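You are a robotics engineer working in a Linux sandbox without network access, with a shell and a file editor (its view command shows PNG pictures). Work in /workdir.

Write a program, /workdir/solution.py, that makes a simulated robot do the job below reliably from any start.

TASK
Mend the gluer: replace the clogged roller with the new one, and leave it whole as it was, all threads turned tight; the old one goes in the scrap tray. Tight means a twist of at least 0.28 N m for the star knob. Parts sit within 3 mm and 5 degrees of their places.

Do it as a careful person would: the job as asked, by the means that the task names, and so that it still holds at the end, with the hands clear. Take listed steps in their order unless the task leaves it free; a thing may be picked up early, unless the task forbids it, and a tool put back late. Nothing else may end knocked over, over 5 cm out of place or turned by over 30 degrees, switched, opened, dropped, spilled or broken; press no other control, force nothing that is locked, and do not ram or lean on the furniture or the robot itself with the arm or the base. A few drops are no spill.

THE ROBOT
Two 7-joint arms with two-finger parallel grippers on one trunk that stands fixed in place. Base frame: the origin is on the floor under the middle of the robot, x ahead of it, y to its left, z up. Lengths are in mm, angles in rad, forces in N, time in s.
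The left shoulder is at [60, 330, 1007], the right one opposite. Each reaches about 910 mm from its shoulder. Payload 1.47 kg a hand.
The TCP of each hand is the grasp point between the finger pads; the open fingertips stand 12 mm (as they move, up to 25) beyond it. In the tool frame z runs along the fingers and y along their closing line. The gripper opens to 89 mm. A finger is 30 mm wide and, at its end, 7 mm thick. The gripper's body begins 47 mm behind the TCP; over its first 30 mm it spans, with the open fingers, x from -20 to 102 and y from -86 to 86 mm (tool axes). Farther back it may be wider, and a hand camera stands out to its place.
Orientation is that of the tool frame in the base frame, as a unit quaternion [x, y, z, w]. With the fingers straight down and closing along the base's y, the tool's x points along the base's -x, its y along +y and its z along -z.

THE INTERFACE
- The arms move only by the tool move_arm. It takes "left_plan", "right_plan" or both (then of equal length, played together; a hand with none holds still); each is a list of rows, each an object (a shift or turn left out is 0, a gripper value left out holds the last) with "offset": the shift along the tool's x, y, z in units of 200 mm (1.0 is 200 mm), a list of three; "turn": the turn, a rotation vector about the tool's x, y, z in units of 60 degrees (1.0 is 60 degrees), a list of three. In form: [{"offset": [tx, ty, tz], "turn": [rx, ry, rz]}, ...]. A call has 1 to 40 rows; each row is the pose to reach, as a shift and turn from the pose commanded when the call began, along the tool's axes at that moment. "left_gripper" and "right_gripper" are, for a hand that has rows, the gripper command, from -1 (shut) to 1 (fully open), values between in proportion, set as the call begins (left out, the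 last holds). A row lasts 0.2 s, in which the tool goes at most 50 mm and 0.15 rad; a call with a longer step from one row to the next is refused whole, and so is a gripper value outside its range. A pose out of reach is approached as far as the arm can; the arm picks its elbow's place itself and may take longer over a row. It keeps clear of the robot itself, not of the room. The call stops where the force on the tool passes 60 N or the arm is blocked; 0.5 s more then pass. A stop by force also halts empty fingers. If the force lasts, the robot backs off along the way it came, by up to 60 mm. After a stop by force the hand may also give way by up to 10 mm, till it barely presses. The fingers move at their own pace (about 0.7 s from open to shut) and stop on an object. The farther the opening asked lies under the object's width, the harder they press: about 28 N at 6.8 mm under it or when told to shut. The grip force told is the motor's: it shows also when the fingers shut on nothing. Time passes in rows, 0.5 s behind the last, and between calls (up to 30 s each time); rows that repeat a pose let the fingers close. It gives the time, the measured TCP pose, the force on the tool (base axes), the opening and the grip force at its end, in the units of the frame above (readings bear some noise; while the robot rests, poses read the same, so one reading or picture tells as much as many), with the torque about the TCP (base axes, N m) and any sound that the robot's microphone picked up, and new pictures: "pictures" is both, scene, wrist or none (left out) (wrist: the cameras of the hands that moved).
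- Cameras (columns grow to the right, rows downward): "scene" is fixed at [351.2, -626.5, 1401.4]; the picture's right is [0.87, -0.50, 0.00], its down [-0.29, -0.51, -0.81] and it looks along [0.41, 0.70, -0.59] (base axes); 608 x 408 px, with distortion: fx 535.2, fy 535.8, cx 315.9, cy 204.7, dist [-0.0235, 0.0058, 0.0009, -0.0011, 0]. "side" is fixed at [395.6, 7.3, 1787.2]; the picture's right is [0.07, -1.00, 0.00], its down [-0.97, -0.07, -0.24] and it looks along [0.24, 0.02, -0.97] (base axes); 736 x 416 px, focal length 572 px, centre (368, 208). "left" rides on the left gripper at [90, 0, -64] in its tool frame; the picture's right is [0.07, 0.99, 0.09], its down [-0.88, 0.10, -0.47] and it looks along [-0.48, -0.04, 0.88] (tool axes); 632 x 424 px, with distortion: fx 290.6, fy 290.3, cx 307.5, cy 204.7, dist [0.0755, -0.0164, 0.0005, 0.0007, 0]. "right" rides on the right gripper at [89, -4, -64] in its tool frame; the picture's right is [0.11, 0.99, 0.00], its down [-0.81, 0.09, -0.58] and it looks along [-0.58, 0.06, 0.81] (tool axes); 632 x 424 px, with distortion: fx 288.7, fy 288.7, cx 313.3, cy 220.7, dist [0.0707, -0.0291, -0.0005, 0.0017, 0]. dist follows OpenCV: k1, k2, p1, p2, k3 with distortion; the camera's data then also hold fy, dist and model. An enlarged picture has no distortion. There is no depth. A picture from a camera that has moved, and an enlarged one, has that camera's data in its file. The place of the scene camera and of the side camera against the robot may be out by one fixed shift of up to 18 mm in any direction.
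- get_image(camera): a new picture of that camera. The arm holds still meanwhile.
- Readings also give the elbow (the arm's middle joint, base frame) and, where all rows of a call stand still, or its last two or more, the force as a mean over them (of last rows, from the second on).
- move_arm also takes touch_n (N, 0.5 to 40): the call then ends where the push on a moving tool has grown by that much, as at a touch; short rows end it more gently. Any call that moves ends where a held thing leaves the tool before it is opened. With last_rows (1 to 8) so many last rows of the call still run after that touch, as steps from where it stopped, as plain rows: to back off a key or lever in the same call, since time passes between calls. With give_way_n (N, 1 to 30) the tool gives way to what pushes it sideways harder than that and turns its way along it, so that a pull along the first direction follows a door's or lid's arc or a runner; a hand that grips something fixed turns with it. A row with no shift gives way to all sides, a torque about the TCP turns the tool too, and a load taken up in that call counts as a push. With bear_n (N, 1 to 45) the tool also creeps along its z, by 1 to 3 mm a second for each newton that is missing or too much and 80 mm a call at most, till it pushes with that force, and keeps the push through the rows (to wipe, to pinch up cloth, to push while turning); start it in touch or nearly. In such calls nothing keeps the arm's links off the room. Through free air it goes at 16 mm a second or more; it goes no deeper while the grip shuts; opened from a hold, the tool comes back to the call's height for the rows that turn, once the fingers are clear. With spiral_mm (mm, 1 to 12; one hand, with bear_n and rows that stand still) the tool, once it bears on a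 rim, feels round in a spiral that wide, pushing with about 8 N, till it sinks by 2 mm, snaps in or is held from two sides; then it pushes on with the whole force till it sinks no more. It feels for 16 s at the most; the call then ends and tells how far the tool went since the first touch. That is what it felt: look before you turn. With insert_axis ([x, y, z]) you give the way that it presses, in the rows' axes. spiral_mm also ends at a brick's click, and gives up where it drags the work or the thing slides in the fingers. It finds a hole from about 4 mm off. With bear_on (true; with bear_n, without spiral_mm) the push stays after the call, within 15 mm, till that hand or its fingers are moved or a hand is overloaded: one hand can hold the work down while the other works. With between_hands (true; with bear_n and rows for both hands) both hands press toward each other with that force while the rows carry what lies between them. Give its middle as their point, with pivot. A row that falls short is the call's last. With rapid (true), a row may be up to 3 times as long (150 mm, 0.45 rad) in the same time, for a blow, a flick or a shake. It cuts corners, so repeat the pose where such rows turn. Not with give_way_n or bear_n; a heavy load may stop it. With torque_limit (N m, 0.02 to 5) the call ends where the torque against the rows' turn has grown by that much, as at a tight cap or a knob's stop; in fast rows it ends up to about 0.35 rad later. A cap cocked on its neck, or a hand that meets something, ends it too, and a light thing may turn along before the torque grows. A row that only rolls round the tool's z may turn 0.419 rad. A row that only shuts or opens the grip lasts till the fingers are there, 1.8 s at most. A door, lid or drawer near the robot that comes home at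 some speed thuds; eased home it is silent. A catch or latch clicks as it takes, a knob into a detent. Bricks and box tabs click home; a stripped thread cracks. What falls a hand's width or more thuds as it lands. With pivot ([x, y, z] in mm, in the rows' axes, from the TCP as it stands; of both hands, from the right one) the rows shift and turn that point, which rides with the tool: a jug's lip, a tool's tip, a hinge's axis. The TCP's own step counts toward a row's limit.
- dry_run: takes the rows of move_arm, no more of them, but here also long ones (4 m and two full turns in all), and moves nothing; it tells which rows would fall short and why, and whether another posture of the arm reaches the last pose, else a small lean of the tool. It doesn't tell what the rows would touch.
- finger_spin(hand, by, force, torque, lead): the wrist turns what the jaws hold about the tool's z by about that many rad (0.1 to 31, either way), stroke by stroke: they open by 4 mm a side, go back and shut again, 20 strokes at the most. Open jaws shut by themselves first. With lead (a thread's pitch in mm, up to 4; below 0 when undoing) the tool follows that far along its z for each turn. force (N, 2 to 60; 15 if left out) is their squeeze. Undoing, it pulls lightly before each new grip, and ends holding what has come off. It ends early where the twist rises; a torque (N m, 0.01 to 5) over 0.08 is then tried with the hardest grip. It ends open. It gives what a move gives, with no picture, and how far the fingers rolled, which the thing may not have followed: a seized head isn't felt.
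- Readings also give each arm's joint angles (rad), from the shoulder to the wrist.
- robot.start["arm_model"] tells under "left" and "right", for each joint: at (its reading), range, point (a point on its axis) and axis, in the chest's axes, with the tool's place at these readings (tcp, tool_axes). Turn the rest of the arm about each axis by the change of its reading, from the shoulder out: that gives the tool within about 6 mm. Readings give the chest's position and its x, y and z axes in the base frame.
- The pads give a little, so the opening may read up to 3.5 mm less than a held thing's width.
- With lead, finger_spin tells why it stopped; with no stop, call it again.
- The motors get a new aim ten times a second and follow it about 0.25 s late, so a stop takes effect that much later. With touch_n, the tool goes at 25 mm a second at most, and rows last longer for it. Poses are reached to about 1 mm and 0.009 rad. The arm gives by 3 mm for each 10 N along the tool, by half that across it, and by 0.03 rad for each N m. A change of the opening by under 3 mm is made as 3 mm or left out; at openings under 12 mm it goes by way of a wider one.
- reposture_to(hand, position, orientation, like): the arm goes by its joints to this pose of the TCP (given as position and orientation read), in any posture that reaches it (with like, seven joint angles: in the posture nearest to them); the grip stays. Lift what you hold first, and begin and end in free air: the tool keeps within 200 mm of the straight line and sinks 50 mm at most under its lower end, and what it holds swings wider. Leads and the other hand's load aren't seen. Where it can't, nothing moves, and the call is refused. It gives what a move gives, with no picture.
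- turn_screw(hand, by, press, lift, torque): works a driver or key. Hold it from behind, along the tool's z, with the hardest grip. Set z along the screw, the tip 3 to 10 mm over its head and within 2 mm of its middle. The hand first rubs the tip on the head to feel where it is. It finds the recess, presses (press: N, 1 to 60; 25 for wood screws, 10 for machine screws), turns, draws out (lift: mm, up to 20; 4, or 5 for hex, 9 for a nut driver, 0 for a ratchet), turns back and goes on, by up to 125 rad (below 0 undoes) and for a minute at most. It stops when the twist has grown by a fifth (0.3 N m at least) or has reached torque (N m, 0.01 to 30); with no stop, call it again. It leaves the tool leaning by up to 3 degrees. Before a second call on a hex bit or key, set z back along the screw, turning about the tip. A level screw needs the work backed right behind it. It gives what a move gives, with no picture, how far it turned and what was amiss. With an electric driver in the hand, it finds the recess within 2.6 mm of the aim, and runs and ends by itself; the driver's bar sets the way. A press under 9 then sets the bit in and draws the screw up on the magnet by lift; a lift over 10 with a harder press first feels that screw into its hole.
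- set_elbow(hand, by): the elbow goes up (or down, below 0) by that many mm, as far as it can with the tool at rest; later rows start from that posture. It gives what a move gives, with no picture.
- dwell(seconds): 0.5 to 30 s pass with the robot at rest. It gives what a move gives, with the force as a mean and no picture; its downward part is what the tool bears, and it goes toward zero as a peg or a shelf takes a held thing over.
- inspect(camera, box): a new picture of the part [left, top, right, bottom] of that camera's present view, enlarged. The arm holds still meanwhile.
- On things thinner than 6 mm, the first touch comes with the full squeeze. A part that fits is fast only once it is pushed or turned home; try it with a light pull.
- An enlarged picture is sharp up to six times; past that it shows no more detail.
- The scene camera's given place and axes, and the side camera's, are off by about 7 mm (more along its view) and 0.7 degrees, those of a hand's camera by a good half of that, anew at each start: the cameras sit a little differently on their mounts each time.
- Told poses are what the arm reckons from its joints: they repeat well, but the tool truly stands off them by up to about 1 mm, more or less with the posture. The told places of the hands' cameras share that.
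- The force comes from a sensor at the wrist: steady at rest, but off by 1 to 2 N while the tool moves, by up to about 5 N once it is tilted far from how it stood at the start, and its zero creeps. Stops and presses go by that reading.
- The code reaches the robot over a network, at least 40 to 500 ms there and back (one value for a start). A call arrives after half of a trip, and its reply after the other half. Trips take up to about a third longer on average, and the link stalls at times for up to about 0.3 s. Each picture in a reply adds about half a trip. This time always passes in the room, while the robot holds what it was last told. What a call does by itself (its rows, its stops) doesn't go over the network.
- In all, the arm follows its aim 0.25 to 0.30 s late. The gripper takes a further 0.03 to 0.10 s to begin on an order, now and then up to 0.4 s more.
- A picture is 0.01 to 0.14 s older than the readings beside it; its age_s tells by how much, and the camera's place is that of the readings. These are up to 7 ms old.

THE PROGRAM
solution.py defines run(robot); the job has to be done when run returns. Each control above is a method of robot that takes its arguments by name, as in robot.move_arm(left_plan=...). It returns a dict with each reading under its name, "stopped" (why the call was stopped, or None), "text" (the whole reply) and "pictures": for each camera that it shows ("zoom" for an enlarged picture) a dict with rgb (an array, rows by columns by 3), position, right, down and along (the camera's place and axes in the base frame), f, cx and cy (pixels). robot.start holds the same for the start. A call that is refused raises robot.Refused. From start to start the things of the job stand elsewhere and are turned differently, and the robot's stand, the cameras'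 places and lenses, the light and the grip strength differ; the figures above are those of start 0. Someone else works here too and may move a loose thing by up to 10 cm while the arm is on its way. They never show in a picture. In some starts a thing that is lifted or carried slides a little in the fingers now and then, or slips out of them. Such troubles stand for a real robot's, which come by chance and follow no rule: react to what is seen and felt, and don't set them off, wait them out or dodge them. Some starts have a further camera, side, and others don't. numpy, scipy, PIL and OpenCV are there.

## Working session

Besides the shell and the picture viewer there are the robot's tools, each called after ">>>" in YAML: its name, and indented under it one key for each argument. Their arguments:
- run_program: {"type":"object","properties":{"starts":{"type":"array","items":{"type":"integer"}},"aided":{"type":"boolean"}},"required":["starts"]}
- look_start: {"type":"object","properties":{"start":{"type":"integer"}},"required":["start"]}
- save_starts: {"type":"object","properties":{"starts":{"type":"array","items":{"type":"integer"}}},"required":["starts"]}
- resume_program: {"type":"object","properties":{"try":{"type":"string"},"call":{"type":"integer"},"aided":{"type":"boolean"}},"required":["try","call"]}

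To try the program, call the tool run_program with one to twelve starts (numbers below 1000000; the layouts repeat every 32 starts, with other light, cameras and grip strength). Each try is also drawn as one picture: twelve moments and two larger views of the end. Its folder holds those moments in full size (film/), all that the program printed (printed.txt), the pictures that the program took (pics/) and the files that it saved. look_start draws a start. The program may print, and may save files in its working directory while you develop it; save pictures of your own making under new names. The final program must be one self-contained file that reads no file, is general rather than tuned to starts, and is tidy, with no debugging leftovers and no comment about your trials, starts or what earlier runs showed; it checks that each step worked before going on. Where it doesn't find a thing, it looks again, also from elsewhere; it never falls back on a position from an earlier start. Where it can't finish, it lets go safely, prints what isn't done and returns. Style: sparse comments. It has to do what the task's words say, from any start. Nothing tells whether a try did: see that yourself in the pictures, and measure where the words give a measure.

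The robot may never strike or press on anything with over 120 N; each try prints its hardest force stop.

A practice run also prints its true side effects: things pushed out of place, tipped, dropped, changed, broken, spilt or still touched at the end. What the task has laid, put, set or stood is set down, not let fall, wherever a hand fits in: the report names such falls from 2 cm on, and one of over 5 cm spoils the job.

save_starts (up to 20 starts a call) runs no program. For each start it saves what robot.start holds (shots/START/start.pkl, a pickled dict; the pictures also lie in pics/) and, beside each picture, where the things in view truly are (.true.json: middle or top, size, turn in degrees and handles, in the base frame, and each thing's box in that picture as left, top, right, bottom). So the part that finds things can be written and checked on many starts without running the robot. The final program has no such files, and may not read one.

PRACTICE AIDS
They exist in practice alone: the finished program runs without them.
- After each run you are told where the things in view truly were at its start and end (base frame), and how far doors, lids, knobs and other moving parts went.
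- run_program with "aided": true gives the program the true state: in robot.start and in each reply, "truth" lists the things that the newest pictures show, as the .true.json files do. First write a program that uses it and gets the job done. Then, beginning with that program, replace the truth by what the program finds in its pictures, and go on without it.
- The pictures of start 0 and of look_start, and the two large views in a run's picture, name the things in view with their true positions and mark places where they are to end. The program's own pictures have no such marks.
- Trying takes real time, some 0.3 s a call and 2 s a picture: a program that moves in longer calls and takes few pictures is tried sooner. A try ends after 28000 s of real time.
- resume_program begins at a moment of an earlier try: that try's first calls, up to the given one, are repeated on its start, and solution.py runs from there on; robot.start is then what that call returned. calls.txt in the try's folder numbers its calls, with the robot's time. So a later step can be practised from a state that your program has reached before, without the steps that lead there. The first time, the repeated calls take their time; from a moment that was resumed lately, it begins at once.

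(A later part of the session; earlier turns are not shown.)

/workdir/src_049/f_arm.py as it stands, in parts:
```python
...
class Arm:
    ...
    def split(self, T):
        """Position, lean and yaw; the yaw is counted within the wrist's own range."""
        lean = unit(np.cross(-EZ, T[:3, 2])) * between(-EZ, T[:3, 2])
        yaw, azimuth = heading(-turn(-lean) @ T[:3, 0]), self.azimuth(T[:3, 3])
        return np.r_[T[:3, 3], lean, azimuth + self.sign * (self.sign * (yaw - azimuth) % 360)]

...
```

>>> run_program:
  starts: [500000,503201,506402,509603,512804,516005,519206,522407,525608,528809,532010,535211]

```text
start 500000: the program ran to its end; ended at 868 s after 348 calls; force stops 0; side effects: none; picture: runs/049_start500000/film.png
truly, at the start (base frame, mm): roller middle [696.0, -246.0, 768.0], turned -38.0 degrees; bearing yoke middle [635.0, 66.0, 822.0], turned -94.0 degrees; star knob middle [677.0, 63.0, 845.0], turned -130.0 degrees; clogged roller middle [614.0, 63.0, 806.0], turned -94.0 degrees; cem scrap top [660.0, 325.0, 744.0], turned -105.0 degrees; scrap tray middle [660.0, 325.0, 758.0], turned -105.0 degrees; roller cradle middle [690.0, -246.0, 758.0], turned -95.0 degrees
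truly, at the end (base frame, mm): roller middle [614.0, 63.0, 806.0], turned -94.0 degrees; bearing yoke middle [635.0, 66.0, 822.0], turned -94.0 degrees; star knob middle [677.0, 63.0, 844.0], turned -103.0 degrees; clogged roller middle [657.0, 319.0, 765.0], turned -105.0 degrees; cem scrap top [660.0, 325.0, 744.0], turned -105.0 degrees; scrap tray middle [660.0, 325.0, 758.0], turned -105.0 degrees; roller cradle middle [689.0, -247.0, 758.0], turned -95.0 degrees
The knob is tight at 0.48 N m.
The gluer is mended.

start 503201: the program ran to its end; ended at 949 s after 383 calls; force stops 0; side effects: none; picture: runs/049_start503201/film.png
truly, at the start (base frame, mm): roller middle [620.0, -176.0, 772.0], turned -57.0 degrees; bearing yoke middle [632.0, 93.0, 822.0], turned -91.0 degrees; star knob middle [674.0, 93.0, 844.0], turned -91.0 degrees; clogged roller middle [611.0, 88.0, 806.0], turned -91.0 degrees; cem scrap top [698.0, 393.0, 744.0], turned -99.0 degrees; roller cradle middle [621.0, -175.0, 758.0], turned -58.0 degrees
truly, at the end (base frame, mm): roller middle [611.0, 88.0, 806.0], turned -91.0 degrees; bearing yoke middle [632.0, 93.0, 822.0], turned -91.0 degrees; star knob middle [674.0, 93.0, 844.0], turned 95.0 degrees; clogged roller middle [699.0, 389.0, 765.0], turned -99.0 degrees; cem scrap top [698.0, 393.0, 744.0], turned -99.0 degrees; scrap tray middle [698.0, 393.0, 758.0], turned -99.0 degrees; roller cradle middle [621.0, -176.0, 758.0], turned -58.0 degrees
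The yoke slipped out of the fingers.
The knob is tight at 0.46 N m.
The gluer is mended.

start 506402: the program ran to its end; ended at 1148 s after 461 calls; force stops 0; side effects: none; picture: runs/049_start506402/film.png
truly, at the start (base frame, mm): roller middle [702.0, -299.0, 769.0], turned -137.0 degrees; bearing yoke middle [655.0, 69.0, 823.0], turned -88.0 degrees; star knob middle [697.0, 71.0, 845.0], turned -88.0 degrees; clogged roller middle [635.0, 64.0, 807.0], turned -88.0 degrees; cem scrap top [662.0, 371.0, 745.0], turned -94.0 degrees; roller cradle middle [709.0, -292.0, 759.0], turned -36.0 degrees
truly, at the end (base frame, mm): roller middle [635.0, 64.0, 807.0], turned -88.0 degrees; bearing yoke middle [656.0, 70.0, 823.0], turned -88.0 degrees; star knob middle [697.0, 71.0, 845.0], turned 132.0 degrees; clogged roller middle [661.0, 367.0, 766.0], turned -94.0 degrees; cem scrap top [662.0, 371.0, 745.0], turned -94.0 degrees; scrap tray middle [662.0, 371.0, 759.0], turned -94.0 degrees; roller cradle middle [709.0, -292.0, 759.0], turned -36.0 degrees
The knob slipped out of the fingers.
The knob is tight at 0.43 N m.
The gluer is mended.

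start 509603: the program ran to its end; ended at 917 s after 365 calls; force stops 0; side effects: none; picture: runs/049_start509603/film.png
truly, at the start (base frame, mm): roller middle [744.0, -255.0, 768.0], turned -138.0 degrees; bearing yoke middle [652.0, -1.0, 818.0], turned -86.0 degrees; star knob middle [694.0, 2.0, 841.0], turned -175.0 degrees; clogged roller middle [631.0, -7.0, 802.0], turned -86.0 degrees; cem scrap top [635.0, 266.0, 740.0], turned -121.0 degrees
truly, at the end (base frame, mm): roller middle [631.0, -6.0, 802.0], turned -86.0 degrees; bearing yoke middle [652.0, 0.0, 818.0], turned -86.0 degrees; star knob middle [694.0, 2.0, 840.0], turned 7.0 degrees; clogged roller middle [633.0, 261.0, 761.0], turned -121.0 degrees; cem scrap top [635.0, 266.0, 740.0], turned -121.0 degrees; scrap tray middle [635.0, 266.0, 753.0], turned -121.0 degrees; roller cradle middle [745.0, -256.0, 754.0], turned -138.0 degrees
The knob is tight at 0.48 N m.
The gluer is mended.

start 512804: the program ran to its end; ended at 882 s after 359 calls; force stops 0; side effects: none; picture: runs/049_start512804/film.png
truly, at the start (base frame, mm): roller middle [742.0, -137.0, 768.0], turned -60.0 degrees; bearing yoke middle [620.0, 175.0, 818.0], turned -84.0 degrees; star knob middle [662.0, 179.0, 840.0], turned -84.0 degrees; clogged roller middle [600.0, 167.0, 802.0], turned -84.0 degrees; cem scrap top [600.0, 486.0, 740.0], turned -91.0 degrees
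truly, at the end (base frame, mm): roller middle [599.0, 167.0, 802.0], turned -84.0 degrees; bearing yoke middle [620.0, 174.0, 818.0], turned -84.0 degrees; star knob middle [662.0, 179.0, 840.0], turned -156.0 degrees; clogged roller middle [599.0, 481.0, 761.0], turned -91.0 degrees; cem scrap top [600.0, 486.0, 740.0], turned -91.0 degrees; scrap tray middle [600.0, 486.0, 754.0], turned -91.0 degrees
The knob is tight at 0.46 N m.
The gluer is mended.

start 516005: the program ran to its end; ended at 998 s after 393 calls; force stops 0; side effects: none; picture: runs/049_start516005/film.png
truly, at the start (base frame, mm): roller middle [760.0, -207.0, 771.0], turned 48.0 degrees; bearing yoke middle [647.0, 83.0, 825.0], turned -87.0 degrees; star knob middle [689.0, 86.0, 847.0], turned 11.0 degrees; clogged roller middle [627.0, 77.0, 809.0], turned -87.0 degrees; cem scrap top [741.0, 303.0, 747.0], turned -62.0 degrees; scrap tray middle [741.0, 303.0, 760.0], turned -62.0 degrees
truly, at the end (base frame, mm): roller middle [627.0, 77.0, 809.0], turned -87.0 degrees; bearing yoke middle [648.0, 83.0, 825.0], turned -87.0 degrees; star knob middle [689.0, 86.0, 847.0], turned 78.0 degrees; clogged roller middle [742.0, 298.0, 767.0], turned -62.0 degrees; cem scrap top [741.0, 303.0, 747.0], turned -62.0 degrees; scrap tray middle [741.0, 303.0, 760.0], turned -62.0 degrees
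The clogged roller slipped out of the fingers.
The knob is tight at 0.57 N m.
The gluer is mended.

start 519206: the program ran to its end; ended at 872 s after 370 calls; force stops 0; side effects: none; picture: runs/049_start519206/film.png
truly, at the start (base frame, mm): roller middle [627.0, -195.0, 768.0], turned -170.0 degrees; bearing yoke middle [645.0, 143.0, 821.0], turned -87.0 degrees; star knob middle [687.0, 145.0, 845.0], turned 77.0 degrees; clogged roller middle [624.0, 137.0, 805.0], turned -87.0 degrees; cem scrap top [664.0, 374.0, 743.0], turned -69.0 degrees; roller cradle middle [649.0, -198.0, 757.0], turned -104.0 degrees; scrap tray middle [664.0, 374.0, 757.0], turned -69.0 degrees
truly, at the end (base frame, mm): roller middle [625.0, 136.0, 805.0], turned -87.0 degrees; bearing yoke middle [645.0, 143.0, 821.0], turned -87.0 degrees; star knob middle [687.0, 145.0, 843.0], turned -163.0 degrees; clogged roller middle [666.0, 369.0, 764.0], turned -69.0 degrees; cem scrap top [664.0, 374.0, 743.0], turned -69.0 degrees; scrap tray middle [664.0, 374.0, 757.0], turned -69.0 degrees; roller cradle middle [649.0, -199.0, 757.0], turned -104.0 degrees
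The knob is tight at 0.48 N m.
The gluer is mended.

start 522407: the program ran to its end; ended at 929 s after 341 calls; force stops 0; side effects: none; picture: runs/049_start522407/film.png
truly, at the start (base frame, mm): roller middle [582.0, -174.0, 769.0], turned 154.0 degrees; bearing yoke middle [638.0, 108.0, 823.0], turned -93.0 degrees; star knob middle [680.0, 106.0, 846.0], turned -138.0 degrees; clogged roller middle [617.0, 104.0, 807.0], turned -93.0 degrees; cem scrap top [667.0, 398.0, 745.0], turned -85.0 degrees
truly, at the end (base frame, mm): roller middle [618.0, 105.0, 806.0], turned -93.0 degrees; bearing yoke middle [639.0, 108.0, 823.0], turned -93.0 degrees; star knob middle [680.0, 106.0, 845.0], turned -40.0 degrees; clogged roller middle [670.0, 393.0, 766.0], turned -85.0 degrees; cem scrap top [667.0, 398.0, 745.0], turned -85.0 degrees; scrap tray middle [667.0, 398.0, 758.0], turned -85.0 degrees; roller cradle middle [587.0, -183.0, 759.0], turned -61.0 degrees
The knob is tight at 0.45 N m.
The gluer is mended.

start 525608: the program ran to its end; ended at 840 s after 347 calls; force stops 0; side effects: none; picture: runs/049_start525608/film.png
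truly, at the start (base frame, mm): roller middle [699.0, -88.0, 759.0], turned -47.0 degrees; bearing yoke middle [605.0, 138.0, 813.0], turned -87.0 degrees; star knob middle [647.0, 140.0, 836.0], turned -11.0 degrees; clogged roller middle [585.0, 132.0, 797.0], turned -87.0 degrees; cem scrap top [669.0, 358.0, 735.0], turned -102.0 degrees; scrap tray middle [669.0, 358.0, 748.0], turned -102.0 degrees
truly, at the end (base frame, mm): roller middle [586.0, 131.0, 797.0], turned -87.0 degrees; bearing yoke middle [606.0, 137.0, 813.0], turned -87.0 degrees; star knob middle [647.0, 140.0, 835.0], turned -102.0 degrees; clogged roller middle [669.0, 353.0, 756.0], turned -102.0 degrees; cem scrap top [669.0, 358.0, 735.0], turned -102.0 degrees; scrap tray middle [669.0, 358.0, 748.0], turned -102.0 degrees
The knob is tight at 0.45 N m.
The gluer is mended.

start 528809: the program ran to its end; ended at 904 s after 369 calls; force stops 0; side effects: none; picture: runs/049_start528809/film.png
truly, at the start (base frame, mm): roller middle [659.0, -281.0, 763.0], turned -147.0 degrees; bearing yoke middle [627.0, -23.0, 817.0], turned -95.0 degrees; star knob middle [668.0, -27.0, 840.0], turned -125.0 degrees; clogged roller middle [605.0, -26.0, 801.0], turned -95.0 degrees; cem scrap top [683.0, 249.0, 739.0], turned -128.0 degrees; roller cradle middle [641.0, -286.0, 753.0], turned -82.0 degrees
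truly, at the end (base frame, mm): roller middle [605.0, -26.0, 801.0], turned -96.0 degrees; bearing yoke middle [627.0, -23.0, 817.0], turned -95.0 degrees; star knob middle [668.0, -27.0, 839.0], turned 120.0 degrees; clogged roller middle [669.0, 230.0, 760.0], turned -128.0 degrees; cem scrap top [683.0, 249.0, 739.0], turned -128.0 degrees; roller cradle middle [641.0, -287.0, 753.0], turned -82.0 degrees; scrap tray middle [683.0, 249.0, 752.0], turned -128.0 degrees
The yoke slipped out of the fingers.
The knob is tight at 0.44 N m.
The gluer is mended.

start 532010: the program ran to its end; ended at 893 s after 368 calls; force stops 0; side effects: none; picture: runs/049_start532010/film.png
truly, at the start (base frame, mm): roller middle [768.0, -181.0, 775.0], turned 9.0 degrees; bearing yoke middle [637.0, 92.0, 829.0], turned -88.0 degrees; star knob middle [679.0, 93.0, 852.0], turned 142.0 degrees; clogged roller middle [617.0, 86.0, 813.0], turned -88.0 degrees; cem scrap top [603.0, 342.0, 751.0], turned -100.0 degrees
truly, at the end (base frame, mm): roller middle [617.0, 86.0, 813.0], turned -88.0 degrees; bearing yoke middle [638.0, 91.0, 829.0], turned -88.0 degrees; star knob middle [679.0, 93.0, 851.0], turned 79.0 degrees; clogged roller middle [602.0, 336.0, 772.0], turned -100.0 degrees; cem scrap top [603.0, 342.0, 751.0], turned -100.0 degrees; scrap tray middle [603.0, 342.0, 765.0], turned -100.0 degrees
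The yoke slipped out of the fingers.
The knob is tight at 0.55 N m.
The gluer is mended.

start 535211: the program ran to its end; ended at 915 s after 351 calls; force stops 0; side effects: none; picture: runs/049_start535211/film.png
truly, at the start (base frame, mm): roller middle [663.0, -267.0, 764.0], turned 160.0 degrees; bearing yoke middle [637.0, 63.0, 818.0], turned -90.0 degrees; star knob middle [679.0, 63.0, 840.0], turned -90.0 degrees; clogged roller middle [616.0, 58.0, 802.0], turned -90.0 degrees; cem scrap top [647.0, 279.0, 740.0], turned -88.0 degrees; scrap tray middle [647.0, 279.0, 754.0], turned -88.0 degrees
truly, at the end (base frame, mm): roller middle [616.0, 58.0, 802.0], turned -90.0 degrees; bearing yoke middle [637.0, 63.0, 818.0], turned -90.0 degrees; star knob middle [679.0, 63.0, 840.0], turned 21.0 degrees; clogged roller middle [648.0, 273.0, 761.0], turned -88.0 degrees; cem scrap top [647.0, 279.0, 740.0], turned -88.0 degrees; scrap tray middle [647.0, 279.0, 754.0], turned -88.0 degrees; roller cradle middle [666.0, -283.0, 754.0], turned -108.0 degrees
The knob is tight at 0.44 N m.
The gluer is mended.
```

View /workdir/runs/049_start528809/film.png

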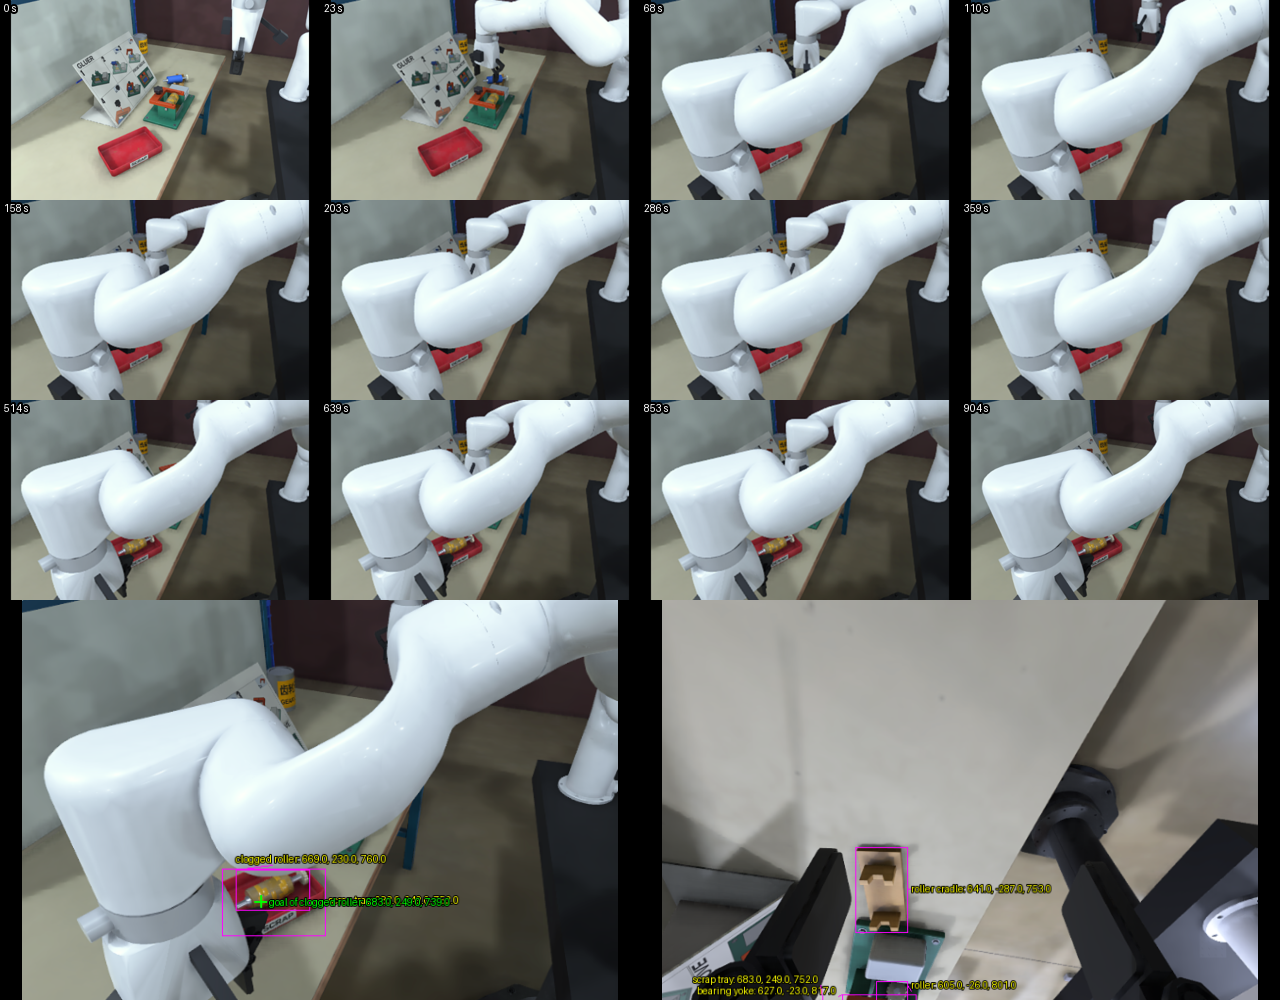

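```bash
cd /workdir && ls runs/049_start528809; for d in runs/049_*; do echo "$d thud=$(grep -ci thud $d/calls.txt) crack=$(grep -ci crack $d/calls.txt) left=$(grep -c 'left the tool' $d/calls.txt) :: $(tr '\n' ' ' < $d/printed.txt)"; done; head -c 600 runs/049_start528809/calls.txt; echo; cmp solution.py solution_049.py && echo same
```

```text
calls.txt
film
film.png
pics
printed.txt
solution.py
runs/049_start500000 thud=0 crack=0 left=0 :: The knob is tight at 0.48 N m. The gluer is mended. 
runs/049_start503201 thud=0 crack=0 left=0 :: The yoke slipped out of the fingers. The knob is tight at 0.46 N m. The gluer is mended. 
runs/049_start506402 thud=0 crack=0 left=0 :: The knob slipped out of the fingers. The knob is tight at 0.43 N m. The gluer is mended. 
runs/049_start509603 thud=0 crack=0 left=0 :: The knob is tight at 0.48 N m. The gluer is mended. 
runs/049_start512804 thud=0 crack=0 left=0 :: The knob is tight at 0.46 N m. The gluer is mended. 
runs/049_start516005 thud=0 crack=0 left=0 :: The clogged roller slipped out of the fingers. The knob is tight at 0.57 N m. The gluer is mended. 
runs/049_start519206 thud=0 crack=0 left=0 :: The knob is tight at 0.48 N m. The gluer is mended. 
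runs/049_start522407 thud=0 crack=0 left=0 :: The knob is tight at 0.45 N m. The gluer is mended. 
runs/049_start525608 thud=0 crack=0 left=0 :: The knob is tight at 0.45 N m. The gluer is mended. 
runs/049_start528809 thud=0 crack=0 left=0 :: The yoke slipped out of the fingers. The knob is tight at 0.44 N m. The gluer is mended. 
runs/049_start532010 thud=0 crack=0 left=0 :: The yoke slipped out of the fingers. The knob is tight at 0.55 N m. The gluer is mended. 
runs/049_start535211 thud=0 crack=0 left=0 :: The knob is tight at 0.44 N m. The gluer is mended. 
1 2.2 s reposture_to
2 4.5 s reposture_to
3 6.1 s move_arm
4 6.9 s move_arm
5 9.4 s move_arm
6 10.3 s move_arm
7 11.1 s move_arm
8 13.7 s move_arm
9 16.1 s move_arm
10 18.1 s move_arm
11 18.9 s move_arm
12 19.8 s move_arm
13 23.3 s move_arm
14 24.1 s move_arm
15 27.4 s move_arm
16 28.2 s move_arm
17 31.5 s move_arm
18 32.3 s move_arm
19 35.4 s move_arm
20 36.2 s move_arm
21 40.1 s move_arm
22 41.7 s move_arm
23 45.0 s move_arm
24 45.9 s move_arm
25 49.1 s move_arm
26 50.0 s move_arm
27 53.2 s move_arm
28 54.1 s move_arm
29 59.5 s move_arm
30 60.4 s move_arm
31 63.6 s move_arm
32 64.4 s move_ar
same
```

```bash
cd /workdir && python3 - <<'E'
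import glob,cv2,numpy as np
ims=[]
for d in sorted(glob.glob('runs/049_*')):
    f=sorted(glob.glob(d+'/pics/*.png'))[-1]
    im=cv2.resize(cv2.imread(f),(400,268)); cv2.putText(im,d[-6:]+' '+f.split('/')[-1],(4,16),0,0.5,(0,255,255),1); ims.append(im)
cv2.imwrite('v/final049.png',np.vstack([np.hstack(ims[i:i+4]) for i in (0,4,8)]))
E
```

```text
(no output)
```

View /workdir/v/final049.png

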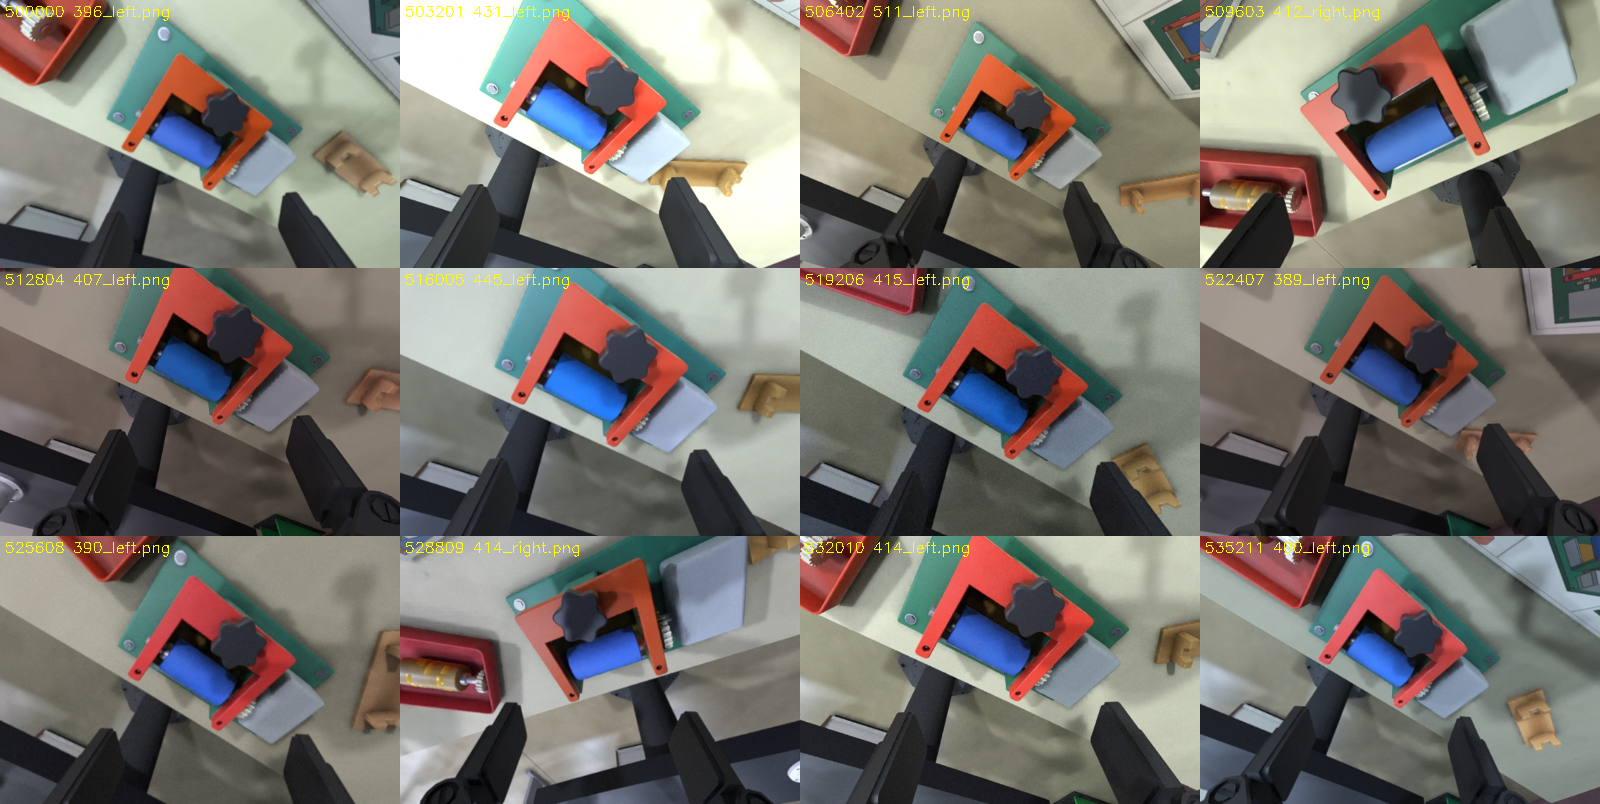

